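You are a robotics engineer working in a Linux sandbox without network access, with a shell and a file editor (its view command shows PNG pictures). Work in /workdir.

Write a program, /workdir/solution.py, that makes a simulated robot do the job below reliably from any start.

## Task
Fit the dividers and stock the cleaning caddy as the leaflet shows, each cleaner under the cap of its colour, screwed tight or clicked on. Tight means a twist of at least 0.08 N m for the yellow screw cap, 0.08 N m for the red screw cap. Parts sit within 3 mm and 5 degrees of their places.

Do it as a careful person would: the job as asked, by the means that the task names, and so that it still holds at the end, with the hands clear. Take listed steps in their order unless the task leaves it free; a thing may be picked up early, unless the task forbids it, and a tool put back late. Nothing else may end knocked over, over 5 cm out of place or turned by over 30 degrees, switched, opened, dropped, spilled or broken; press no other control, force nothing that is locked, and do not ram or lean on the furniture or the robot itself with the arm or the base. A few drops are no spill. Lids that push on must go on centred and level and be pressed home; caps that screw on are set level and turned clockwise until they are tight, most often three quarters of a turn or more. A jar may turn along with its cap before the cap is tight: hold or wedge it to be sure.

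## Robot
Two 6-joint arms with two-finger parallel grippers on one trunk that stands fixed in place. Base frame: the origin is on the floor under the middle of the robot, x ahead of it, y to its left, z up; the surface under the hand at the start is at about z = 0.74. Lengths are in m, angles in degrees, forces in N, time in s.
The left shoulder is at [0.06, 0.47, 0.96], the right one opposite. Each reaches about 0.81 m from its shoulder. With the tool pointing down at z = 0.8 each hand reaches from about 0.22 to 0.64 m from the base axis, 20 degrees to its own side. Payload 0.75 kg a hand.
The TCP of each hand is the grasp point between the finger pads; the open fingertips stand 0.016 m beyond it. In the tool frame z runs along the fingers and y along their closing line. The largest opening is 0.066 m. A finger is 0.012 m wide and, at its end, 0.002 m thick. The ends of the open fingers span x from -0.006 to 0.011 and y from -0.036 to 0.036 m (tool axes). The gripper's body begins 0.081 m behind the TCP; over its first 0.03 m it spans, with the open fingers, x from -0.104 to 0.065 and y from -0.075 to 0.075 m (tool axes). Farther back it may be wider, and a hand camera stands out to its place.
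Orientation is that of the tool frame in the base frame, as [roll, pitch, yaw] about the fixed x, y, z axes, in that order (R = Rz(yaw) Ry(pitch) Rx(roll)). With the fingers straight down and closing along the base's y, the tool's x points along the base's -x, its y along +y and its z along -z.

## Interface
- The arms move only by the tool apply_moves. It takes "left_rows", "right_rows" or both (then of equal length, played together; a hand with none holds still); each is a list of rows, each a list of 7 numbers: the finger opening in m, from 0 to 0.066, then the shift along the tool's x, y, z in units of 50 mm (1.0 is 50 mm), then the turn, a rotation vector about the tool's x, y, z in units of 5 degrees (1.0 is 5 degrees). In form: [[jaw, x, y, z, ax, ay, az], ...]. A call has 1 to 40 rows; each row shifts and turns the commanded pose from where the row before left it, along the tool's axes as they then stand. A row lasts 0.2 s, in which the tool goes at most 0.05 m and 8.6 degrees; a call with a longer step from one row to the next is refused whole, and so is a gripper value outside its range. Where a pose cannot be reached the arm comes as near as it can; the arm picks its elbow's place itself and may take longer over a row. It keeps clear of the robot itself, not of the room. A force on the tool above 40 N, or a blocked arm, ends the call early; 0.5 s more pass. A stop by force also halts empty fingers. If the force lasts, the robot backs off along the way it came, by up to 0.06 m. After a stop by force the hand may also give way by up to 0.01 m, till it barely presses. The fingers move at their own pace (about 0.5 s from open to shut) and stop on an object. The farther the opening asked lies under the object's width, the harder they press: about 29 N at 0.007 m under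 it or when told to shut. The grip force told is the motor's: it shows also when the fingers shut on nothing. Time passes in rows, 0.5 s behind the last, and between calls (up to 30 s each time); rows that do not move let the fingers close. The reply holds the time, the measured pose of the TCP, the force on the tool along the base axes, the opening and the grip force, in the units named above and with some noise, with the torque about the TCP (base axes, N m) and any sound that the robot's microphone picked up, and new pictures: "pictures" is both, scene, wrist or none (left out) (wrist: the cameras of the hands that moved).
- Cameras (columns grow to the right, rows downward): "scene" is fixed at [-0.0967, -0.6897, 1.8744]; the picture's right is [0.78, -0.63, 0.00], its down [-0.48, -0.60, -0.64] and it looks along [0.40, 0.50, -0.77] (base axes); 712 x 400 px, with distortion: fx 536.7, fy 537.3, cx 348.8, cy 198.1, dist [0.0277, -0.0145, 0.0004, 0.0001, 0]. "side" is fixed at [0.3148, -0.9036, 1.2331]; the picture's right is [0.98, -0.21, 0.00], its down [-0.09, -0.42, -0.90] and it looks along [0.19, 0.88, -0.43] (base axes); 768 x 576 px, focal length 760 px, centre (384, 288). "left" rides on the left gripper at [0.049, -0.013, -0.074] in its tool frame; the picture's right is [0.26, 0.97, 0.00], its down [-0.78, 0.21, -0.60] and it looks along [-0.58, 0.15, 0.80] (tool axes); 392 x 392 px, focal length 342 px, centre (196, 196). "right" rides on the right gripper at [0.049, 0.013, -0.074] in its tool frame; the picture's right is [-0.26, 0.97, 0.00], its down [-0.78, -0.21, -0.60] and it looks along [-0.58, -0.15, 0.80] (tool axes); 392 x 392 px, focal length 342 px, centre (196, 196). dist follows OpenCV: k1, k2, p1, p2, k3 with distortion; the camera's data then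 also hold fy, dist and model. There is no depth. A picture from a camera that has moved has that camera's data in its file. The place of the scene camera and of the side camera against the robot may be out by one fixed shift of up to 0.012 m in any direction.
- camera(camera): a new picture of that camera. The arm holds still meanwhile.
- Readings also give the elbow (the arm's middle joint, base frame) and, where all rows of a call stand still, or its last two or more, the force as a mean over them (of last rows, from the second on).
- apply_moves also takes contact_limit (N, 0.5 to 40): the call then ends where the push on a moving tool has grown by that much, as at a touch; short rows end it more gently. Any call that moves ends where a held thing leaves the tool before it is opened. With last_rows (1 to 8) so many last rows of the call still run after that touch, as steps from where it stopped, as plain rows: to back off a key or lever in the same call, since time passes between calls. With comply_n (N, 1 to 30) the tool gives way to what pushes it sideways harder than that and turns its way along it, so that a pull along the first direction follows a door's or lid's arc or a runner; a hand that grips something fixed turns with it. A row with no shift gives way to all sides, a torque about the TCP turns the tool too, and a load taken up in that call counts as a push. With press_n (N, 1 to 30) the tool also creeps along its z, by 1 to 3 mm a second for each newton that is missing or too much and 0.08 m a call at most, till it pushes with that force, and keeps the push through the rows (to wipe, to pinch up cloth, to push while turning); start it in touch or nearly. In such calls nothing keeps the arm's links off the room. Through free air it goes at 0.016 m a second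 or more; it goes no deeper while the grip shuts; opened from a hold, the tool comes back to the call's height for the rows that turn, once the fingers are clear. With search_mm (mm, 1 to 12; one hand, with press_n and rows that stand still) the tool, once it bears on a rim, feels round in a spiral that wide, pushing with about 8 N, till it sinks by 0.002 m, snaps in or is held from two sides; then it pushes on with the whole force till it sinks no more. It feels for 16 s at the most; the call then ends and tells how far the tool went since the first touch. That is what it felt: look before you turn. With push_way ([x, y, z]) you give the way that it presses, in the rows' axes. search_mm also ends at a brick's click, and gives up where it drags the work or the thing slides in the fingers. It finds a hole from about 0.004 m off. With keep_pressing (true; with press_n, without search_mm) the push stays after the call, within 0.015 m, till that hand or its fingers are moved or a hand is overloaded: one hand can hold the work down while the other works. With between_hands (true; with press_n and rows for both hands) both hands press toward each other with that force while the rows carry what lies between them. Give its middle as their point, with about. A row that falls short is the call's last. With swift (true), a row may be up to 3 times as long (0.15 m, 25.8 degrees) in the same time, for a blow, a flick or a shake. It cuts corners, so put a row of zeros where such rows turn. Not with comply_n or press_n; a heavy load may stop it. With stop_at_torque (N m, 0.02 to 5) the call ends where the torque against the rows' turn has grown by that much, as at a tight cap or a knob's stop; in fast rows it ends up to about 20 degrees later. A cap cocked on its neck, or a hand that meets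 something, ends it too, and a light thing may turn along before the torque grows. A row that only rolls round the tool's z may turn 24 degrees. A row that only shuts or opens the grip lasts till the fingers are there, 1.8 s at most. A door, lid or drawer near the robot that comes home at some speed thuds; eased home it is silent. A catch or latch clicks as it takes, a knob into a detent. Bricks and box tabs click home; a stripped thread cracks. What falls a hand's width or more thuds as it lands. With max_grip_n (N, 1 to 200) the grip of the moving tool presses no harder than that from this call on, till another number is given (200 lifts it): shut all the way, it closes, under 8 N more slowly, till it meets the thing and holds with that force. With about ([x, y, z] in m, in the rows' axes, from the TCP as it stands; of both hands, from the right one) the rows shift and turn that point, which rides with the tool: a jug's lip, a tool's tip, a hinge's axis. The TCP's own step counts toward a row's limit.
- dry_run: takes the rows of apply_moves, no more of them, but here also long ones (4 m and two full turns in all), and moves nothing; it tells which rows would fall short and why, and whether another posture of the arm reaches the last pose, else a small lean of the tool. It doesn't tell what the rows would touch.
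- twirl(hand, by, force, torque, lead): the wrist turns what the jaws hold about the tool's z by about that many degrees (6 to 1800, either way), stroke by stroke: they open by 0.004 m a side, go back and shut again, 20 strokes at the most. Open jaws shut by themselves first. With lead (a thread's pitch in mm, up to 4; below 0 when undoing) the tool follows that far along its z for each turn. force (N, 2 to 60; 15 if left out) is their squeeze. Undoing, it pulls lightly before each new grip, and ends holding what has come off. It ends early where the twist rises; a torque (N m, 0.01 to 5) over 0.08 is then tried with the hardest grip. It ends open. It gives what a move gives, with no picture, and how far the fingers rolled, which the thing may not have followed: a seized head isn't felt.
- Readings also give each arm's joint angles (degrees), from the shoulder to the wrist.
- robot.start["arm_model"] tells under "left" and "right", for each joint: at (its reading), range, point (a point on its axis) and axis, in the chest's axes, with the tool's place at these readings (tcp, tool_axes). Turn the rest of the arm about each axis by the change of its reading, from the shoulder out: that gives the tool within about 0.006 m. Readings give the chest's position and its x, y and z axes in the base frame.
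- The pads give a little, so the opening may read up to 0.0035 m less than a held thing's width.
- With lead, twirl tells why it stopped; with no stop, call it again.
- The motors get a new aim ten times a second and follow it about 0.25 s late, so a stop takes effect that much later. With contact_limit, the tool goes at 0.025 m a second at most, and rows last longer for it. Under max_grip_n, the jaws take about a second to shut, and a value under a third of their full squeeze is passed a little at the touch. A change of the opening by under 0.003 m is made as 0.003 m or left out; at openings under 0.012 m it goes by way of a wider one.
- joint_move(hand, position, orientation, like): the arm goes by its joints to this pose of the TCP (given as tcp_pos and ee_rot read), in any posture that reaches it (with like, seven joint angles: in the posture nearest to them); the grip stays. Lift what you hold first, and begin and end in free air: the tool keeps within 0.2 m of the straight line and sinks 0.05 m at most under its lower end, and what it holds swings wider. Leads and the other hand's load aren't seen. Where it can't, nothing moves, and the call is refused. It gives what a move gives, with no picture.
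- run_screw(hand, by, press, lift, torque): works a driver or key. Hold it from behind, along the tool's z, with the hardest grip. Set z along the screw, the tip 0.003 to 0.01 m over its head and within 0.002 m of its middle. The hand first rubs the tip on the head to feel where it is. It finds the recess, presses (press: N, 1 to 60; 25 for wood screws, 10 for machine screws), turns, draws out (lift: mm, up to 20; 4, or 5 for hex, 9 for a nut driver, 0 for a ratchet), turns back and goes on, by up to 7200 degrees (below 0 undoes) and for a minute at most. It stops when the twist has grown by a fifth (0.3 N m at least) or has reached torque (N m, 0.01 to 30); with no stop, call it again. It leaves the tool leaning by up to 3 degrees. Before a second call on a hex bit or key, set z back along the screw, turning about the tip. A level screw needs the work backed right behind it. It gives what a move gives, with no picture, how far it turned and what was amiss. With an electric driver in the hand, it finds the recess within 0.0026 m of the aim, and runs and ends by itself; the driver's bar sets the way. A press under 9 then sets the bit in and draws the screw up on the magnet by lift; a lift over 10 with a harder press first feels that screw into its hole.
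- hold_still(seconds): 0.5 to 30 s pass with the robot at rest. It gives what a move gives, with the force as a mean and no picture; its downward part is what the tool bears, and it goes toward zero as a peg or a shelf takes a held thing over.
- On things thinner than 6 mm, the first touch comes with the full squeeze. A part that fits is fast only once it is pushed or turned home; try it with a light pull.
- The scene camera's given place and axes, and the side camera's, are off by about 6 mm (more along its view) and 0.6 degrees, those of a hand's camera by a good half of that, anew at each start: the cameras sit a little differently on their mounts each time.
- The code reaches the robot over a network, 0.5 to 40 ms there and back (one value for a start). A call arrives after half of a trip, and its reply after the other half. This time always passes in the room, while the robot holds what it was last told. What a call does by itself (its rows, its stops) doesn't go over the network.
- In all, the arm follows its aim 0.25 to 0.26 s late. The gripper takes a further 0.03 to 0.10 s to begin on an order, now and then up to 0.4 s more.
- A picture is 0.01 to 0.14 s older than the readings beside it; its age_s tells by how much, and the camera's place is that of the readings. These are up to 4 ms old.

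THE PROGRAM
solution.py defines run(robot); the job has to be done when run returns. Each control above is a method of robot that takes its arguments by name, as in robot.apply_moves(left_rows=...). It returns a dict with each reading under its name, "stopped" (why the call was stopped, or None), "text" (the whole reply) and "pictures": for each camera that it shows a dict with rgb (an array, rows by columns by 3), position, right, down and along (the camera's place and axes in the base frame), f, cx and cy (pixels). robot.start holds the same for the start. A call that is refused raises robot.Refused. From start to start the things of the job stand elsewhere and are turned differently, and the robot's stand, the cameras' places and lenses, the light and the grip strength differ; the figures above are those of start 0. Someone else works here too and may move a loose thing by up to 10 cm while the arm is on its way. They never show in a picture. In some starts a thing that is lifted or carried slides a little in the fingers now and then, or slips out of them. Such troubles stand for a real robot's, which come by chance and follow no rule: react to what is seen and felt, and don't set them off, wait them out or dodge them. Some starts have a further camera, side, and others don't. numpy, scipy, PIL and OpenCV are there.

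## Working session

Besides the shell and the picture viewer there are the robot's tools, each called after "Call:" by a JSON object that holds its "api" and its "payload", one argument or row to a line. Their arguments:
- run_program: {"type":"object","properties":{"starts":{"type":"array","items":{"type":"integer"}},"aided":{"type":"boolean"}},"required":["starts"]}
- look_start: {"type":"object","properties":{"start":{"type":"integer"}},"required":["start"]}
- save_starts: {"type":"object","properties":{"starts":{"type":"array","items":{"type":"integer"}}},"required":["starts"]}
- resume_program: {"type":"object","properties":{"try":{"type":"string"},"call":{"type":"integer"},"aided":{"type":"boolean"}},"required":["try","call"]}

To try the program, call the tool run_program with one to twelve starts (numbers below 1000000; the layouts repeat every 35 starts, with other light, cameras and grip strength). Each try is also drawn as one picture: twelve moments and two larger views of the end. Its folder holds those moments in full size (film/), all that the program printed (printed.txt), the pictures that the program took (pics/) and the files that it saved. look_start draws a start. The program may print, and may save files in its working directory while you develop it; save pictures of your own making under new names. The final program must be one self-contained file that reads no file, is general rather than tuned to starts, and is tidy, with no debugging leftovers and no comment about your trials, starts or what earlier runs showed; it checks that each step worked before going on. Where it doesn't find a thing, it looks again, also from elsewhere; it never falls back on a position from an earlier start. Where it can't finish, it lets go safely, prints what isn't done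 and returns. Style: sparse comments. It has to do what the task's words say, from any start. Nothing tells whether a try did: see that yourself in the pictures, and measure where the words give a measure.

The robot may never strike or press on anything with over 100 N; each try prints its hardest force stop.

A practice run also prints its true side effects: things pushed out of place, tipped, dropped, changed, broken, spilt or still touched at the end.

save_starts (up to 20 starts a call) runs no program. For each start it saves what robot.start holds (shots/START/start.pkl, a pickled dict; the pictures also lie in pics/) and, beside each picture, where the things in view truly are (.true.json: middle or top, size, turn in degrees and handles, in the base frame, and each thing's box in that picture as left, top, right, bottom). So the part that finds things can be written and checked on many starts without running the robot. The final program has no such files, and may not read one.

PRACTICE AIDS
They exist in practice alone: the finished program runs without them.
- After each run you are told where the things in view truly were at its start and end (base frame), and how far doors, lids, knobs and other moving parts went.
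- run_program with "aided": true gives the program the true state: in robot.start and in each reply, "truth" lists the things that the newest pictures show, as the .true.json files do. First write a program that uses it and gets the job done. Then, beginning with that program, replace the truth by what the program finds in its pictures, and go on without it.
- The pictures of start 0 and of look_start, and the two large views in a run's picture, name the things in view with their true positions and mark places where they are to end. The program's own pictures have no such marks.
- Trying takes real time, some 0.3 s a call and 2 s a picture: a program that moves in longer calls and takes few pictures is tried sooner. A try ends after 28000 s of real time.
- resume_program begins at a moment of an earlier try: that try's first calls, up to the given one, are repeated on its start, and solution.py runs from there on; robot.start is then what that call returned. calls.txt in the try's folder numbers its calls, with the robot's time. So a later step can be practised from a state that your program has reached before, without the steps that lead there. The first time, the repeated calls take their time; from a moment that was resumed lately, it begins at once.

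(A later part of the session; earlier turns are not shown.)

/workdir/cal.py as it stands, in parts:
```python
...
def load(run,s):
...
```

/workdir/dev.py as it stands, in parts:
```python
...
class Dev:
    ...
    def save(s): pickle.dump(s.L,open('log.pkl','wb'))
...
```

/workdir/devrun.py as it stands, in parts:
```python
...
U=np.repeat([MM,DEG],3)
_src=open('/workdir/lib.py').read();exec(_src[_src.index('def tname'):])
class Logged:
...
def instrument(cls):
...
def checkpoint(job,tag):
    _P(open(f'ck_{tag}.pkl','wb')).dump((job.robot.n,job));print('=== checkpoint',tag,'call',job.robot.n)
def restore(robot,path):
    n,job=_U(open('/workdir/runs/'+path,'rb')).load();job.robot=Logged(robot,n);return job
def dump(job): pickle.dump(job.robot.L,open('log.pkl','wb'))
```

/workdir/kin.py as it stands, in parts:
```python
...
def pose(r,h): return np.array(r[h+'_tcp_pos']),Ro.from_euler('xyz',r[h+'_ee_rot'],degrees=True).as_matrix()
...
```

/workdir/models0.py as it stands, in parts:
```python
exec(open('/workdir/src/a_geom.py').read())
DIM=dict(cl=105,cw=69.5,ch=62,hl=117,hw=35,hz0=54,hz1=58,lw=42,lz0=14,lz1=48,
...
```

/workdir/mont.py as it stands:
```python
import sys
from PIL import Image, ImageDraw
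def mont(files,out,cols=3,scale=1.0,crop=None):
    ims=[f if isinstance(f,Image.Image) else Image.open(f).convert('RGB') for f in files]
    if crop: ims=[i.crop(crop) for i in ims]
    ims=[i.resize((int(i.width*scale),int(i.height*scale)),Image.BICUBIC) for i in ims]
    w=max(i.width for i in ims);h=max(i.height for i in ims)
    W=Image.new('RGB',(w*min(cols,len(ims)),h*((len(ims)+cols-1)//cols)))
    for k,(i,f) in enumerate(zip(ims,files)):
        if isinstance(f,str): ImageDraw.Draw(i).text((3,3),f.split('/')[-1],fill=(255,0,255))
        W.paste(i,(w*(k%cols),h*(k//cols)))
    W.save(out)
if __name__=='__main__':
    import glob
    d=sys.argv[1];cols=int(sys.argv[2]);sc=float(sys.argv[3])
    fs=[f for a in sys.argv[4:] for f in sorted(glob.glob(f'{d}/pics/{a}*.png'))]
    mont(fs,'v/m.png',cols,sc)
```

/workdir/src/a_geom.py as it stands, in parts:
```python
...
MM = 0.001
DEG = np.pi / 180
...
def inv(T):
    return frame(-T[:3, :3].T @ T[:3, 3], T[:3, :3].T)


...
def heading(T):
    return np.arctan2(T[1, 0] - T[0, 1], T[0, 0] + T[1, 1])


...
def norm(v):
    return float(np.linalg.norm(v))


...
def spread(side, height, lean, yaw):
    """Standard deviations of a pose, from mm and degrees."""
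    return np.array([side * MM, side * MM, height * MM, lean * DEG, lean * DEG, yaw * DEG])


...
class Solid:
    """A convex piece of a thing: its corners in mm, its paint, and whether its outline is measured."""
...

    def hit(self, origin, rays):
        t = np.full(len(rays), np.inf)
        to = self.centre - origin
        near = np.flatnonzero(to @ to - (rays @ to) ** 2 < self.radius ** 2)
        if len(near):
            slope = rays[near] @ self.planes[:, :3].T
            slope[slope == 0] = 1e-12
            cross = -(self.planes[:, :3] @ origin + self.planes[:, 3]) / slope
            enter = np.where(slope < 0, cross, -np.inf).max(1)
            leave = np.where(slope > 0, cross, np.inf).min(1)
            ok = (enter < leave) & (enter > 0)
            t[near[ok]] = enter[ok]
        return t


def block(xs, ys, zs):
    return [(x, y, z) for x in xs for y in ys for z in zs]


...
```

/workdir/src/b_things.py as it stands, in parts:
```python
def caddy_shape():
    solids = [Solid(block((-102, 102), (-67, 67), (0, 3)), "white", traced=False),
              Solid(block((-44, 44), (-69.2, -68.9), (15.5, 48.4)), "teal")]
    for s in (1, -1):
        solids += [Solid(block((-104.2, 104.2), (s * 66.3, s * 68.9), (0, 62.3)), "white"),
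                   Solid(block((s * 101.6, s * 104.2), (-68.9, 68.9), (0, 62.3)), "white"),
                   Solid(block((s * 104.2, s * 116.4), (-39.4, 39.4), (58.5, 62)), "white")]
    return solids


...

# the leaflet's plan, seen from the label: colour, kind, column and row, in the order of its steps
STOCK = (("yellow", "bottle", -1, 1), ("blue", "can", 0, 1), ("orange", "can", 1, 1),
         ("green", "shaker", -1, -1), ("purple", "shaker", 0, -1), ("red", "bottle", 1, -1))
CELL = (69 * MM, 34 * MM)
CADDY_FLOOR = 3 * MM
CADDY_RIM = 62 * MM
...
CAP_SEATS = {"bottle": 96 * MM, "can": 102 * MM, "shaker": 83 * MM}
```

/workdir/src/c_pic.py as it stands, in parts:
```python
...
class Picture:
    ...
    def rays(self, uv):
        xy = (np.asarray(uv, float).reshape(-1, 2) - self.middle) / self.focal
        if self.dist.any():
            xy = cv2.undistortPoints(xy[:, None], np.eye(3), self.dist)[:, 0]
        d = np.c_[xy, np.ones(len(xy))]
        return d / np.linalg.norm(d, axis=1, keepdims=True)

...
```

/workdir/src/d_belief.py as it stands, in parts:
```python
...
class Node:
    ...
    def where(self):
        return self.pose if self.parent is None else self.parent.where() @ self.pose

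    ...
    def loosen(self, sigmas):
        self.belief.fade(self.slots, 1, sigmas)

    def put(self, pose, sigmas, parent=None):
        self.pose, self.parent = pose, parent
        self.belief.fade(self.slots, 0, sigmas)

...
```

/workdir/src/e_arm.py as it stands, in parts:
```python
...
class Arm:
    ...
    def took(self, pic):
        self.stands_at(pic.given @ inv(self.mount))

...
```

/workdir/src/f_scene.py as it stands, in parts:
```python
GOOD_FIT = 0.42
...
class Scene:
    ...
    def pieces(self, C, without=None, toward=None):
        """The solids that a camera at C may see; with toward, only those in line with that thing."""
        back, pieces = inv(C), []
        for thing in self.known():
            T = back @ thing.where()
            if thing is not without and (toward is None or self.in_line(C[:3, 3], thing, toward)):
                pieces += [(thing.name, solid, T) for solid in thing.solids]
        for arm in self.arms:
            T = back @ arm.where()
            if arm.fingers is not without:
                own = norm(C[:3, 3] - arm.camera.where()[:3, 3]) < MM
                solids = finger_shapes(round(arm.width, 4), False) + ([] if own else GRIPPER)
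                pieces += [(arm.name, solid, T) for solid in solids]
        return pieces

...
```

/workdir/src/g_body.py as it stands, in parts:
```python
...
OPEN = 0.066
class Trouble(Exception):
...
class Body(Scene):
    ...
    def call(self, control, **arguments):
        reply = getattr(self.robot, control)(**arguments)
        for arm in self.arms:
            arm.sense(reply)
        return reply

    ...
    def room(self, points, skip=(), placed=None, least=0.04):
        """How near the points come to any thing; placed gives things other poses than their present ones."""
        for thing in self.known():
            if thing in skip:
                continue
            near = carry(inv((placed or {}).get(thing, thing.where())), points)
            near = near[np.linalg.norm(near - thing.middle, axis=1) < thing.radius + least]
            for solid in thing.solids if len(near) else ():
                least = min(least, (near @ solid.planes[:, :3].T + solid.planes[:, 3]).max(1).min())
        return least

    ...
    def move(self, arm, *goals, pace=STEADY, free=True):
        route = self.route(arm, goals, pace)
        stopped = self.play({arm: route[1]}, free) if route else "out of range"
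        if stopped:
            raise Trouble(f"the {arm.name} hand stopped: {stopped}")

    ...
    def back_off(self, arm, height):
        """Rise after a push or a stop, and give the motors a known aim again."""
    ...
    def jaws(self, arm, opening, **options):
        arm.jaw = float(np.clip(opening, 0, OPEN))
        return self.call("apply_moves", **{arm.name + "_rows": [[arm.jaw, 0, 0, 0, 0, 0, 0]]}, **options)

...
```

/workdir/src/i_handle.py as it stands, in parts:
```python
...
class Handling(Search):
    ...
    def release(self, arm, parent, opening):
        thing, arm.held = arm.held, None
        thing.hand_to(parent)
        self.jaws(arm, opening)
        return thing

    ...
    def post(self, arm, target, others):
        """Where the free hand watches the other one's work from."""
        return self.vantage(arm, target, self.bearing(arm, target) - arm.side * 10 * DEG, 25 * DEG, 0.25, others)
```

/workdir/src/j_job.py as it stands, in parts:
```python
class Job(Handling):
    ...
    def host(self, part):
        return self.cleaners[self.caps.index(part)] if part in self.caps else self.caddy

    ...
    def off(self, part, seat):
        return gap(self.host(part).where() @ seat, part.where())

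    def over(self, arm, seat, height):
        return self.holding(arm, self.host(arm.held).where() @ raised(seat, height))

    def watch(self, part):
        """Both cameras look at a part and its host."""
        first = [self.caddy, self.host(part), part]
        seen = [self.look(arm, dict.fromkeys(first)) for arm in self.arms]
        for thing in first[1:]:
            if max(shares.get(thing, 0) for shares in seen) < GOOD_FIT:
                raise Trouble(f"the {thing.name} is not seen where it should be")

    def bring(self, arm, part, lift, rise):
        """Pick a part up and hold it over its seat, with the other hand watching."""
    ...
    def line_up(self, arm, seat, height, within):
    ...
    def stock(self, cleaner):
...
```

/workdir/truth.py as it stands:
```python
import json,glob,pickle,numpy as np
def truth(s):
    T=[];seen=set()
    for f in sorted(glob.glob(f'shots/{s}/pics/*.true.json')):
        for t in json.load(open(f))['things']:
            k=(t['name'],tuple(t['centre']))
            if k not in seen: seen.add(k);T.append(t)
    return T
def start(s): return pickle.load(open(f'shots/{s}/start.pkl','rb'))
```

View /workdir/v/m.png

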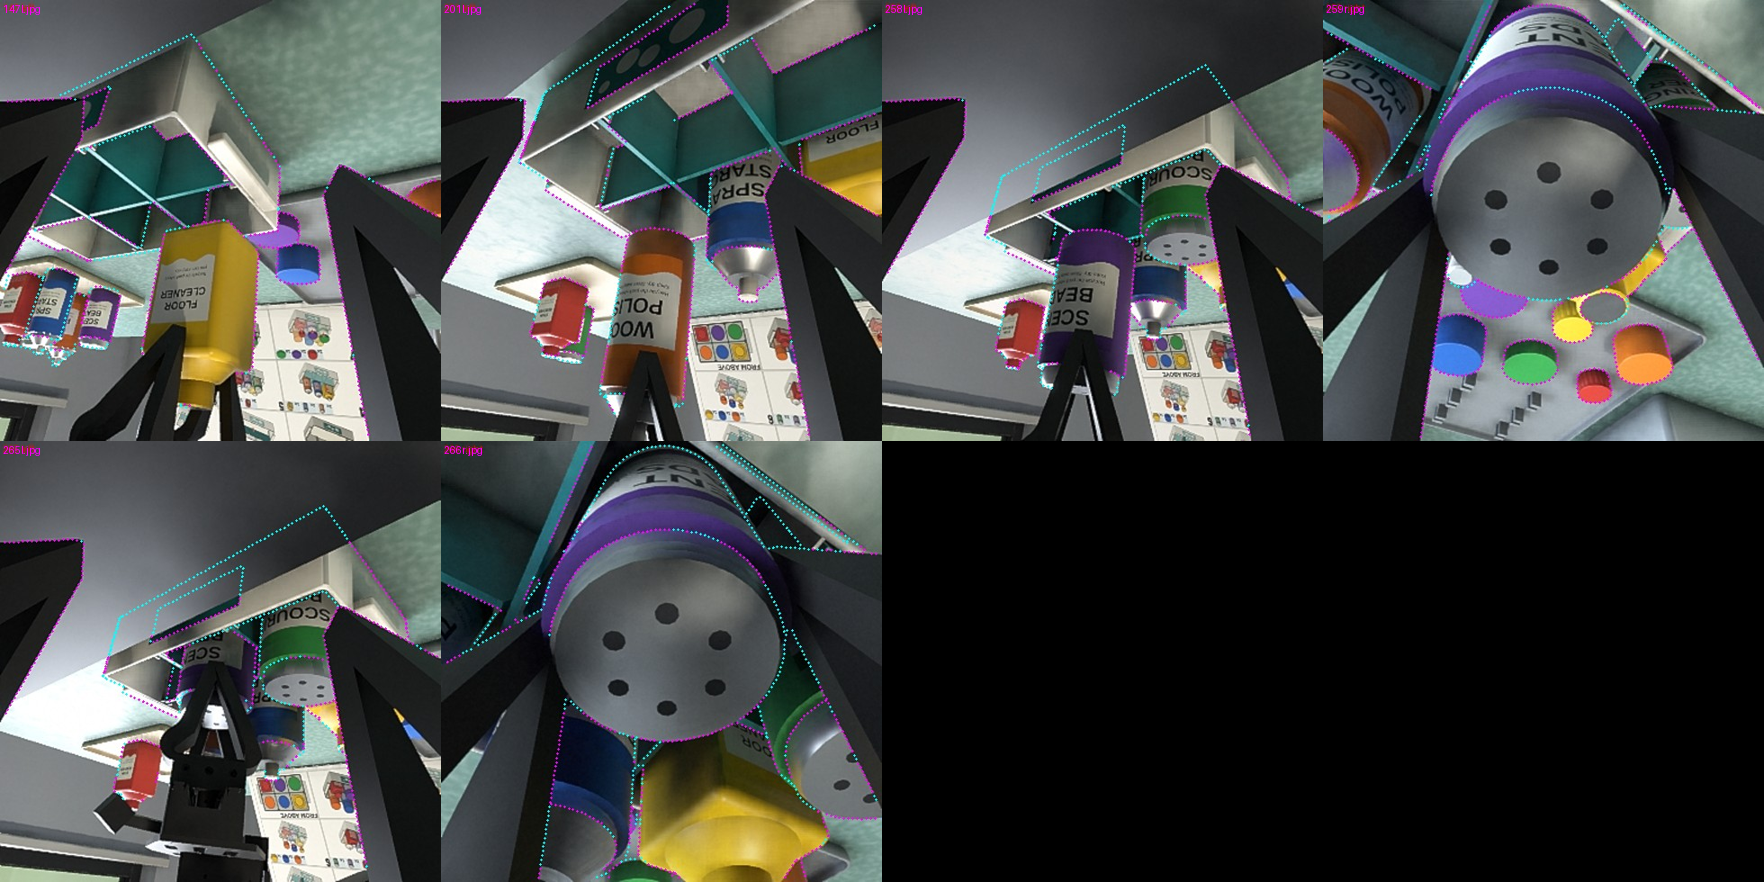

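```bash
cd /workdir && cat >> lib.py <<'E'
class _U(pickle.Unpickler):
    def persistent_load(s,n): return globals().get(n)
def load_ck(path): return _U(open('/workdir/runs/'+path,'rb')).load()
E
sed -i "s/^_src=open('\/workdir\/lib.py').read();exec(_src\[_src.index('def tname'):\])/_src=open('\/workdir\/lib.py').read();exec(_src[_src.index('def tname'):_src.index('class _U')])/" devrun.py
cat > t14.py <<'E'
from lib import *
n,job=load_ck('012_start1/ck_green.pkl');L=pickle.load(open('runs/012_start1/log.pkl','rb'))
k=1/1.125
for call,pts in((147,[(70,92),(250,2)]),(201,[(0+25,105),(200,4)]),(258,[(10,250),(430,64)]),(265,[(10,250),(430,62)])):
    p=Picture(L[call-103][2]['pictures']['left']);job.left.took(p);C=job.left.camera.where()
    r=p.rays(np.array(pts)*k)@C[:3,:3].T;nrm=np.cross(*r);nrm/=norm(nrm)
    print(call,C[:3,3]*1000,'n',nrm,'x at z:',[(z,round(C[0,3]-nrm[2]/nrm[0]*(z-C[2,3])-nrm[1]/nrm[0]*(0.03-C[1,3]),3)) for z in(.74,.78,.8,.82,.84)])
E
python3 t14.py; python3 -c "
from PIL import Image
a=Image.open('/workdir/runs/012_start1/film.png');print(a.size);a.crop((0,600,1280,1000)).save('/workdir/v/m.png')"; ls runs/012_start1/film
```

```text
147 [121.66 240.24 942.29] n [  0.89   0.01   0.46] x at z: [(0.74, np.float64(0.23)), (0.78, np.float64(0.209)), (0.8, np.float64(0.199)), (0.82, np.float64(0.189)), (0.84, np.float64(0.178))]
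201 [143.15 128.87 944.17] n [  0.92  -0.10   0.39] x at z: [(0.74, np.float64(0.22)), (0.78, np.float64(0.203)), (0.8, np.float64(0.194)), (0.82, np.float64(0.186)), (0.84, np.float64(0.177))]
258 [ 85.99 207.58 941.32] n [  0.74  -0.02   0.67] x at z: [(0.74, np.float64(0.261)), (0.78, np.float64(0.225)), (0.8, np.float64(0.207)), (0.82, np.float64(0.189)), (0.84, np.float64(0.171))]
265 [ 85.99 207.58 941.32] n [  0.75  -0.02   0.66] x at z: [(0.74, np.float64(0.26)), (0.78, np.float64(0.224)), (0.8, np.float64(0.207)), (0.82, np.float64(0.189)), (0.84, np.float64(0.171))]
(1280, 1000)
00_0s.png
01_20s.png
02_44s.png
03_61s.png
04_81s.png
05_98s.png
06_119s.png
07_141s.png
08_172s.png
09_201s.png
10_238s.png
11_274s.png
```

View /workdir/v/m.png

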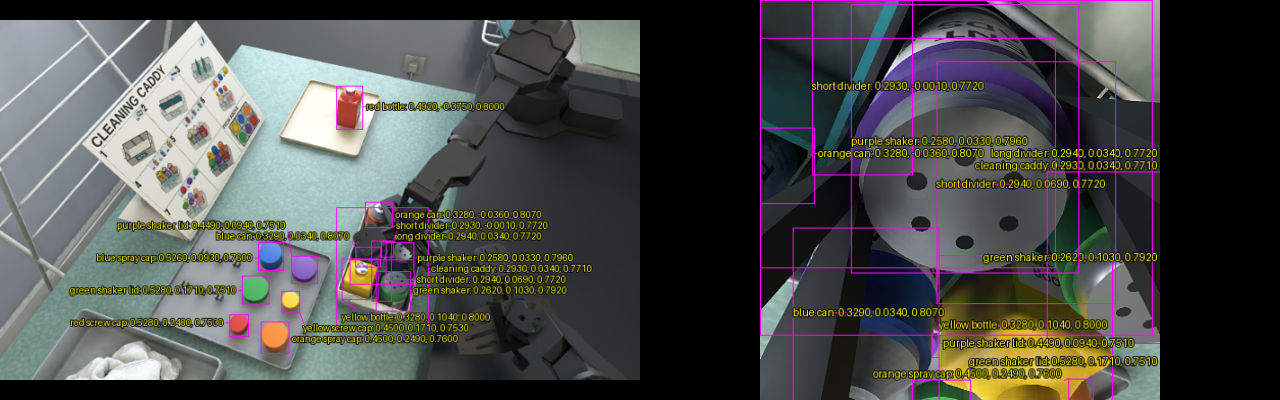

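```bash
cd /workdir && tail -2 runs/012_start1/calls.txt
python3 - <<'E'
s=open('src/b_things.py').read()
s=s.replace('CADDY_FLOOR = 3 * MM','CADDY_FLOOR = 4 * MM').replace('(-67, 67), (0, 3))','(-67, 67), (0, 4))')
s=s.replace('''
# the leaflet''','''ROBOT_STAND = Solid(block((-300, 190), (-700, 700), (600, 823)), "dark", False)

# the leaflet''')
open('src/b_things.py','w').write(s)
s=open('src/f_scene.py').read()
s=s.replace('''        back, pieces = inv(C), []
''','''        back = inv(C)
        pieces = [("stand", ROBOT_STAND, back)]
''')
open('src/f_scene.py','w').write(s)
s=open('src/g_body.py').read()
s=s.replace('''        """How near the points come to any thing; placed gives things other poses than their present ones."""
''','''        """How near the points come to any thing; placed gives things other poses than their present ones."""
        least = min(least, ROBOT_STAND.distance(points))
''').replace('''least = min(least, (near @ solid.planes[:, :3].T + solid.planes[:, 3]).max(1).min())''','least = min(least, solid.distance(near))')
open('src/g_body.py','w').write(s)
s=open('src/a_geom.py').read()
s=s.replace('''    def hit(self''','''    def distance(self, points):
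        return (points @ self.planes[:, :3].T + self.planes[:, 3]).max(1).min()

    def hit(self''')
open('src/a_geom.py','w').write(s)
s=open('src/i_handle.py').read()
s=s.replace("arm.side * 10 * DEG, 25 * DEG, 0.25, others)","arm.side * -5 * DEG, 12 * DEG, 0.25, others)")
open('src/i_handle.py','w').write(s)
s=open('src/j_job.py').read()
s=s.replace('''        for thing in first[1:]:
            if max(shares.get(thing, 0) for shares in seen) < GOOD_FIT:
                raise Trouble(f"the {thing.name} is not seen where it should be")
''','''        found = {thing for shares in seen for thing, share in shares.items() if share > GOOD_FIT}
        if any(thing.parent is self.caddy for thing in found - {part}):
            found.add(self.caddy)
        for thing in first[1:]:
            if thing not in found:
                raise Trouble(f"the {thing.name} is not seen where it should be")
''')
s+='''
    def cap(self, cap):
        arm, cleaner = self.left, self.host(cap)
        above = cleaner.height - CAP_SEATS[cleaner.kind]
        seat = self.bring(arm, cap, 0.03, above + 0.012)
        self.line_up(arm, seat, above + 0.005, 0.8 * MM)
        self.move(arm, self.over(arm, seat, 0.0), pace=0.003, free=False)
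        cleaner.loosen(spread(1, 0, 0.5, 1))
        cap.loosen(spread(0.5, 1, 1, 0))
        self.watch(cap)
        print('   off',self.off(cap,seat)/U)
        return seat
'''
open('src/j_job.py','w').write(s)
E
cat >> devrun.py <<'E'
def tr(job,*names):
    r=job.robot.robot.camera(camera='scene');job.robot.n+=1;job.robot.L.append(('camera',{},r))
    for t in r.get('truth',()):
        if any(n in t['name'] for n in names): print('      TRUE',{k:v for k,v in t.items() if k not in('box','size','handles')})
E
cat > x2.py <<'E'
def run(robot):
    instrument(Job);job=restore(robot,'012_start1/ck_green.pkl')
    for c in job.dividers+job.cleaners[:4]: c.pose[2,3]=CADDY_FLOOR
    try:
        for d in job.cleaners[4:]: job.stock(d);checkpoint(job,d.paint)
        seat=job.cap(job.caps[0]);tr(job,'yellow');checkpoint(job,'yset')
        r=job.call('twirl',hand='left',by=720,force=15,torque=0.15,lead=3);print(r['text']);tr(job,'yellow','caddy')
        job.left.jaw=job.left.width;job.release(job.left,job.cleaners[0],0.05);job.back_off(job.left,.04);job.jaws(job.left,OPEN)
        job.cleaners[0].loosen(spread(4,0,0,20));job.caps[0].put(seat,spread(.5,4,1,0),job.cleaners[0]);job.watch(job.caps[0]);print(job.off(job.caps[0],seat)/U,job.cleaners[0].pose[:3,3]/MM,heading(job.cleaners[0].pose)/DEG)
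        checkpoint(job,'ycap')
    finally: dump(job)
E
python3 build.py devrun.py x2.py
```

```text
265 273.2 s camera
266 273.6 s camera
1476 lines
```

Call:
{"api": "resume_program", "payload": {
  "try": "012_start1",
  "call": 249,
  "aided": true
}}

```text
start 1: the program crashed; ended at 252 s after 1 calls; force stops 0; side effects: none; picture: runs/013_start1/film.png
truly, at the start (base frame, m): cleaning caddy middle [0.561, -0.128, 0.771], turned 16.0 degrees; long divider middle [0.668, 0.17, 0.772], turned -90.0 degrees; short divider middle [0.628, 0.17, 0.772], turned -90.0 degrees; short divider middle [0.588, 0.17, 0.772], turned -90.0 degrees; yellow bottle middle [0.492, -0.455, 0.8], turned -90.0 degrees; blue can middle [0.492, -0.295, 0.807], turned -90.0 degrees; orange can middle [0.588, -0.375, 0.807], turned -90.0 degrees; green shaker middle [0.588, -0.455, 0.792], turned -90.0 degrees; purple shaker middle [0.588, -0.295, 0.792], turned -90.0 degrees; red bottle middle [0.492, -0.375, 0.8], turned -90.0 degrees; yellow screw cap middle [0.448, 0.17, 0.753], turned -90.0 degrees; blue spray cap middle [0.526, 0.092, 0.76], turned -90.0 degrees; orange spray cap middle [0.448, 0.248, 0.76], turned -90.0 degrees; green shaker lid middle [0.526, 0.17, 0.751], turned -90.0 degrees; purple shaker lid middle [0.448, 0.092, 0.751], turned -90.0 degrees; red screw cap middle [0.526, 0.248, 0.753], turned -90.0 degrees
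truly, at the end (base frame, m): cleaning caddy middle [0.293, 0.034, 0.771], turned -91.0 degrees; long divider middle [0.294, 0.034, 0.772], turned -91.0 degrees; short divider middle [0.294, 0.069, 0.772], turned 179.0 degrees; short divider middle [0.293, -0.001, 0.772], turned 179.0 degrees; yellow bottle middle [0.328, 0.104, 0.8], turned -92.0 degrees; blue can middle [0.329, 0.034, 0.807], turned -90.0 degrees; orange can middle [0.328, -0.036, 0.807], turned -90.0 degrees; green shaker middle [0.587, -0.455, 0.792], turned -89.0 degrees; purple shaker middle [0.588, -0.295, 0.792], turned -90.0 degrees; red bottle middle [0.492, -0.375, 0.8], turned -90.0 degrees; yellow screw cap middle [0.45, 0.171, 0.753], turned -90.0 degrees; blue spray cap middle [0.526, 0.093, 0.76], turned -91.0 degrees; orange spray cap middle [0.45, 0.249, 0.76], turned -90.0 degrees; green shaker lid middle [0.528, 0.171, 0.751], turned -91.0 degrees; purple shaker lid middle [0.449, 0.094, 0.751], turned -91.0 degrees; red screw cap middle [0.528, 0.248, 0.753], turned -90.0 degrees
grip purple shaker [  0.00   0.00  76.00] cost 5 [-179.86  -0.11 -135.00]
[250] 252s 16  r [0.269, 0.096, 0.952] w0.0638 g0.0 F[0.1, -2.9, -9.2]  ['right hand out of reach, approached as far as the arm can: row 1 (row 1: the arm is stretched; short by 0.016 m and 0.0 degrees)']
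Traceback (most recent call last):
  File "solution.py", line 1469, in run
    for d in job.cleaners[4:]: job.stock(d);checkpoint(job,d.paint)
                               ~~~~~~~~~^^^
  File "solution.py", line 1395, in stock
    seat = self.bring(arm, cleaner, 0.03, 0.07)
  File "solution.py", line 1353, in bring
    self.pick(arm, part, grip, lift)
    ~~~~~~~~~^^^^^^^^^^^^^^^^^^^^^^^
  File "solution.py", line 1257, in pick
    self.travel({arm: self.drawn_in(arm, raised(thing.where() @ grip.tool, hover))})
    ~~~~~~~~~~~^^^^^^^^^^^^^^^^^^^^^^^^^^^^^^^^^^^^^^^^^^^^^^^^^^^^^^^^^^^^^^^^^^^^^
  File "solution.py", line 1050, in travel
    raise Trouble(f"stopped on the way: {stopped}")
<run_path>.Trouble: stopped on the way: out of reach
```

```bash
cd /workdir && sed -n '221,250p' runs/012_start1/calls.txt | tr '\n' ';'; echo; tail -30 runs/013_start1/calls.txt | tr '\n' ';'; echo; grep -E "^\[(22[2-9]|23[0-2]|24[5-7])\]" runs/012_start1/printed.txt | cut -c1-220; ls runs/013_start1 runs/013_start1/film; python3 -c "
from mont import mont;import glob
mont(sorted(glob.glob('runs/013_start1/film/*.png'))[-3:],'v/m.png',3,.8)"
```

```text
221 220.1 s camera;222 224.2 s apply_moves;223 224.2 s camera;224 225.2 s apply_moves;225 226.7 s apply_moves;226 228.1 s apply_moves;227 229.4 s apply_moves;228 230.7 s apply_moves;229 238.4 s apply_moves;230 238.4 s camera;231 238.7 s camera;232 239.8 s apply_moves;233 240.9 s apply_moves;234 240.9 s camera;235 241.2 s camera;236 243.2 s apply_moves;237 243.2 s camera;238 243.5 s camera;239 244.5 s apply_moves;240 245.3 s apply_moves;241 246.0 s apply_moves;242 246.0 s camera;243 246.2 s camera;244 247.5 s apply_moves;245 248.9 s apply_moves;246 250.4 s apply_moves;247 251.6 s apply_moves;248 251.6 s camera;249 251.9 s camera;250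 256.1 s apply_moves;
221 220.1 s camera;222 224.2 s apply_moves;223 224.2 s camera;224 225.2 s apply_moves;225 226.7 s apply_moves;226 228.1 s apply_moves;227 230.2 s apply_moves;228 231.6 s apply_moves;229 239.2 s apply_moves;230 239.3 s camera;231 239.5 s camera;232 240.6 s apply_moves;233 241.5 s apply_moves;234 241.5 s camera;235 241.7 s camera;236 243.1 s apply_moves;237 243.1 s camera;238 243.4 s camera;239 244.5 s apply_moves;240 245.2 s apply_moves;241 245.9 s apply_moves;242 245.9 s camera;243 246.2 s camera;244 247.3 s apply_moves;245 248.8 s apply_moves;246 250.2 s apply_moves;247 250.9 s apply_moves;248 250.9 s camera;249 251.2 s camera;250 252.1 s apply_moves;
[222] 224s 16  r [0.5884, -0.4531, 0.8744] w0.0661 g0.0 F[0.5, -0.4, 1.9]  
[224] 225s 2  r [0.5878, -0.4519, 0.8628] w0.0661 g0.1 F[0.6, 0.7, 1.8]  
[225] 227s 5  r [0.5886, -0.4542, 0.8286] w0.0661 g0.1 F[1.0, 0.6, 2.2]  
[226] 228s 1 {'max_grip_n': 200} r [0.5885, -0.4543, 0.8284] w0.0532 g21.3 F[1.4, 0.5, 5.9]  
[227] 229s 3  r [0.5882, -0.4548, 0.8568] w0.0532 g20.3 F[3.7, 0.1, -3.5]  
[228] 231s 4  l [0.1024, 0.18, 0.8954] w0.0658 g0.0 F[-0.2, -3.4, -0.6]  
[229] 238s 34  r [0.2659, 0.0993, 0.909] w0.0529 g20.8 F[0.2, 0.3, -0.3]  
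[232] 240s 1  r [0.267, 0.0949, 0.8951] w0.0529 g21.0 F[3.7, 11.4, -2.2]  
[245] 249s 1  r [0.2649, 0.0974, 0.8367] w0.0641 g0.0 F[-2.2, -6.4, 1.1]  
[246] 250s 5  r [0.265, 0.0969, 0.9006] w0.0641 g0.1 F[-2.8, -8.9, -1.8]  
[247] 252s 1  r [0.2651, 0.0964, 0.9017] w0.0641 g0.0 F[-2.3, -7.3, -1.4]  
runs/013_start1:
calls.txt
film
film.png
log.pkl
pics
printed.txt
solution.py

runs/013_start1/film:
00_103s.png
01_109s.png
02_125s.png
03_132s.png
04_153s.png
05_162s.png
06_181s.png
07_190s.png
08_212s.png
09_224s.png
10_252s.png
11_252s.png
```

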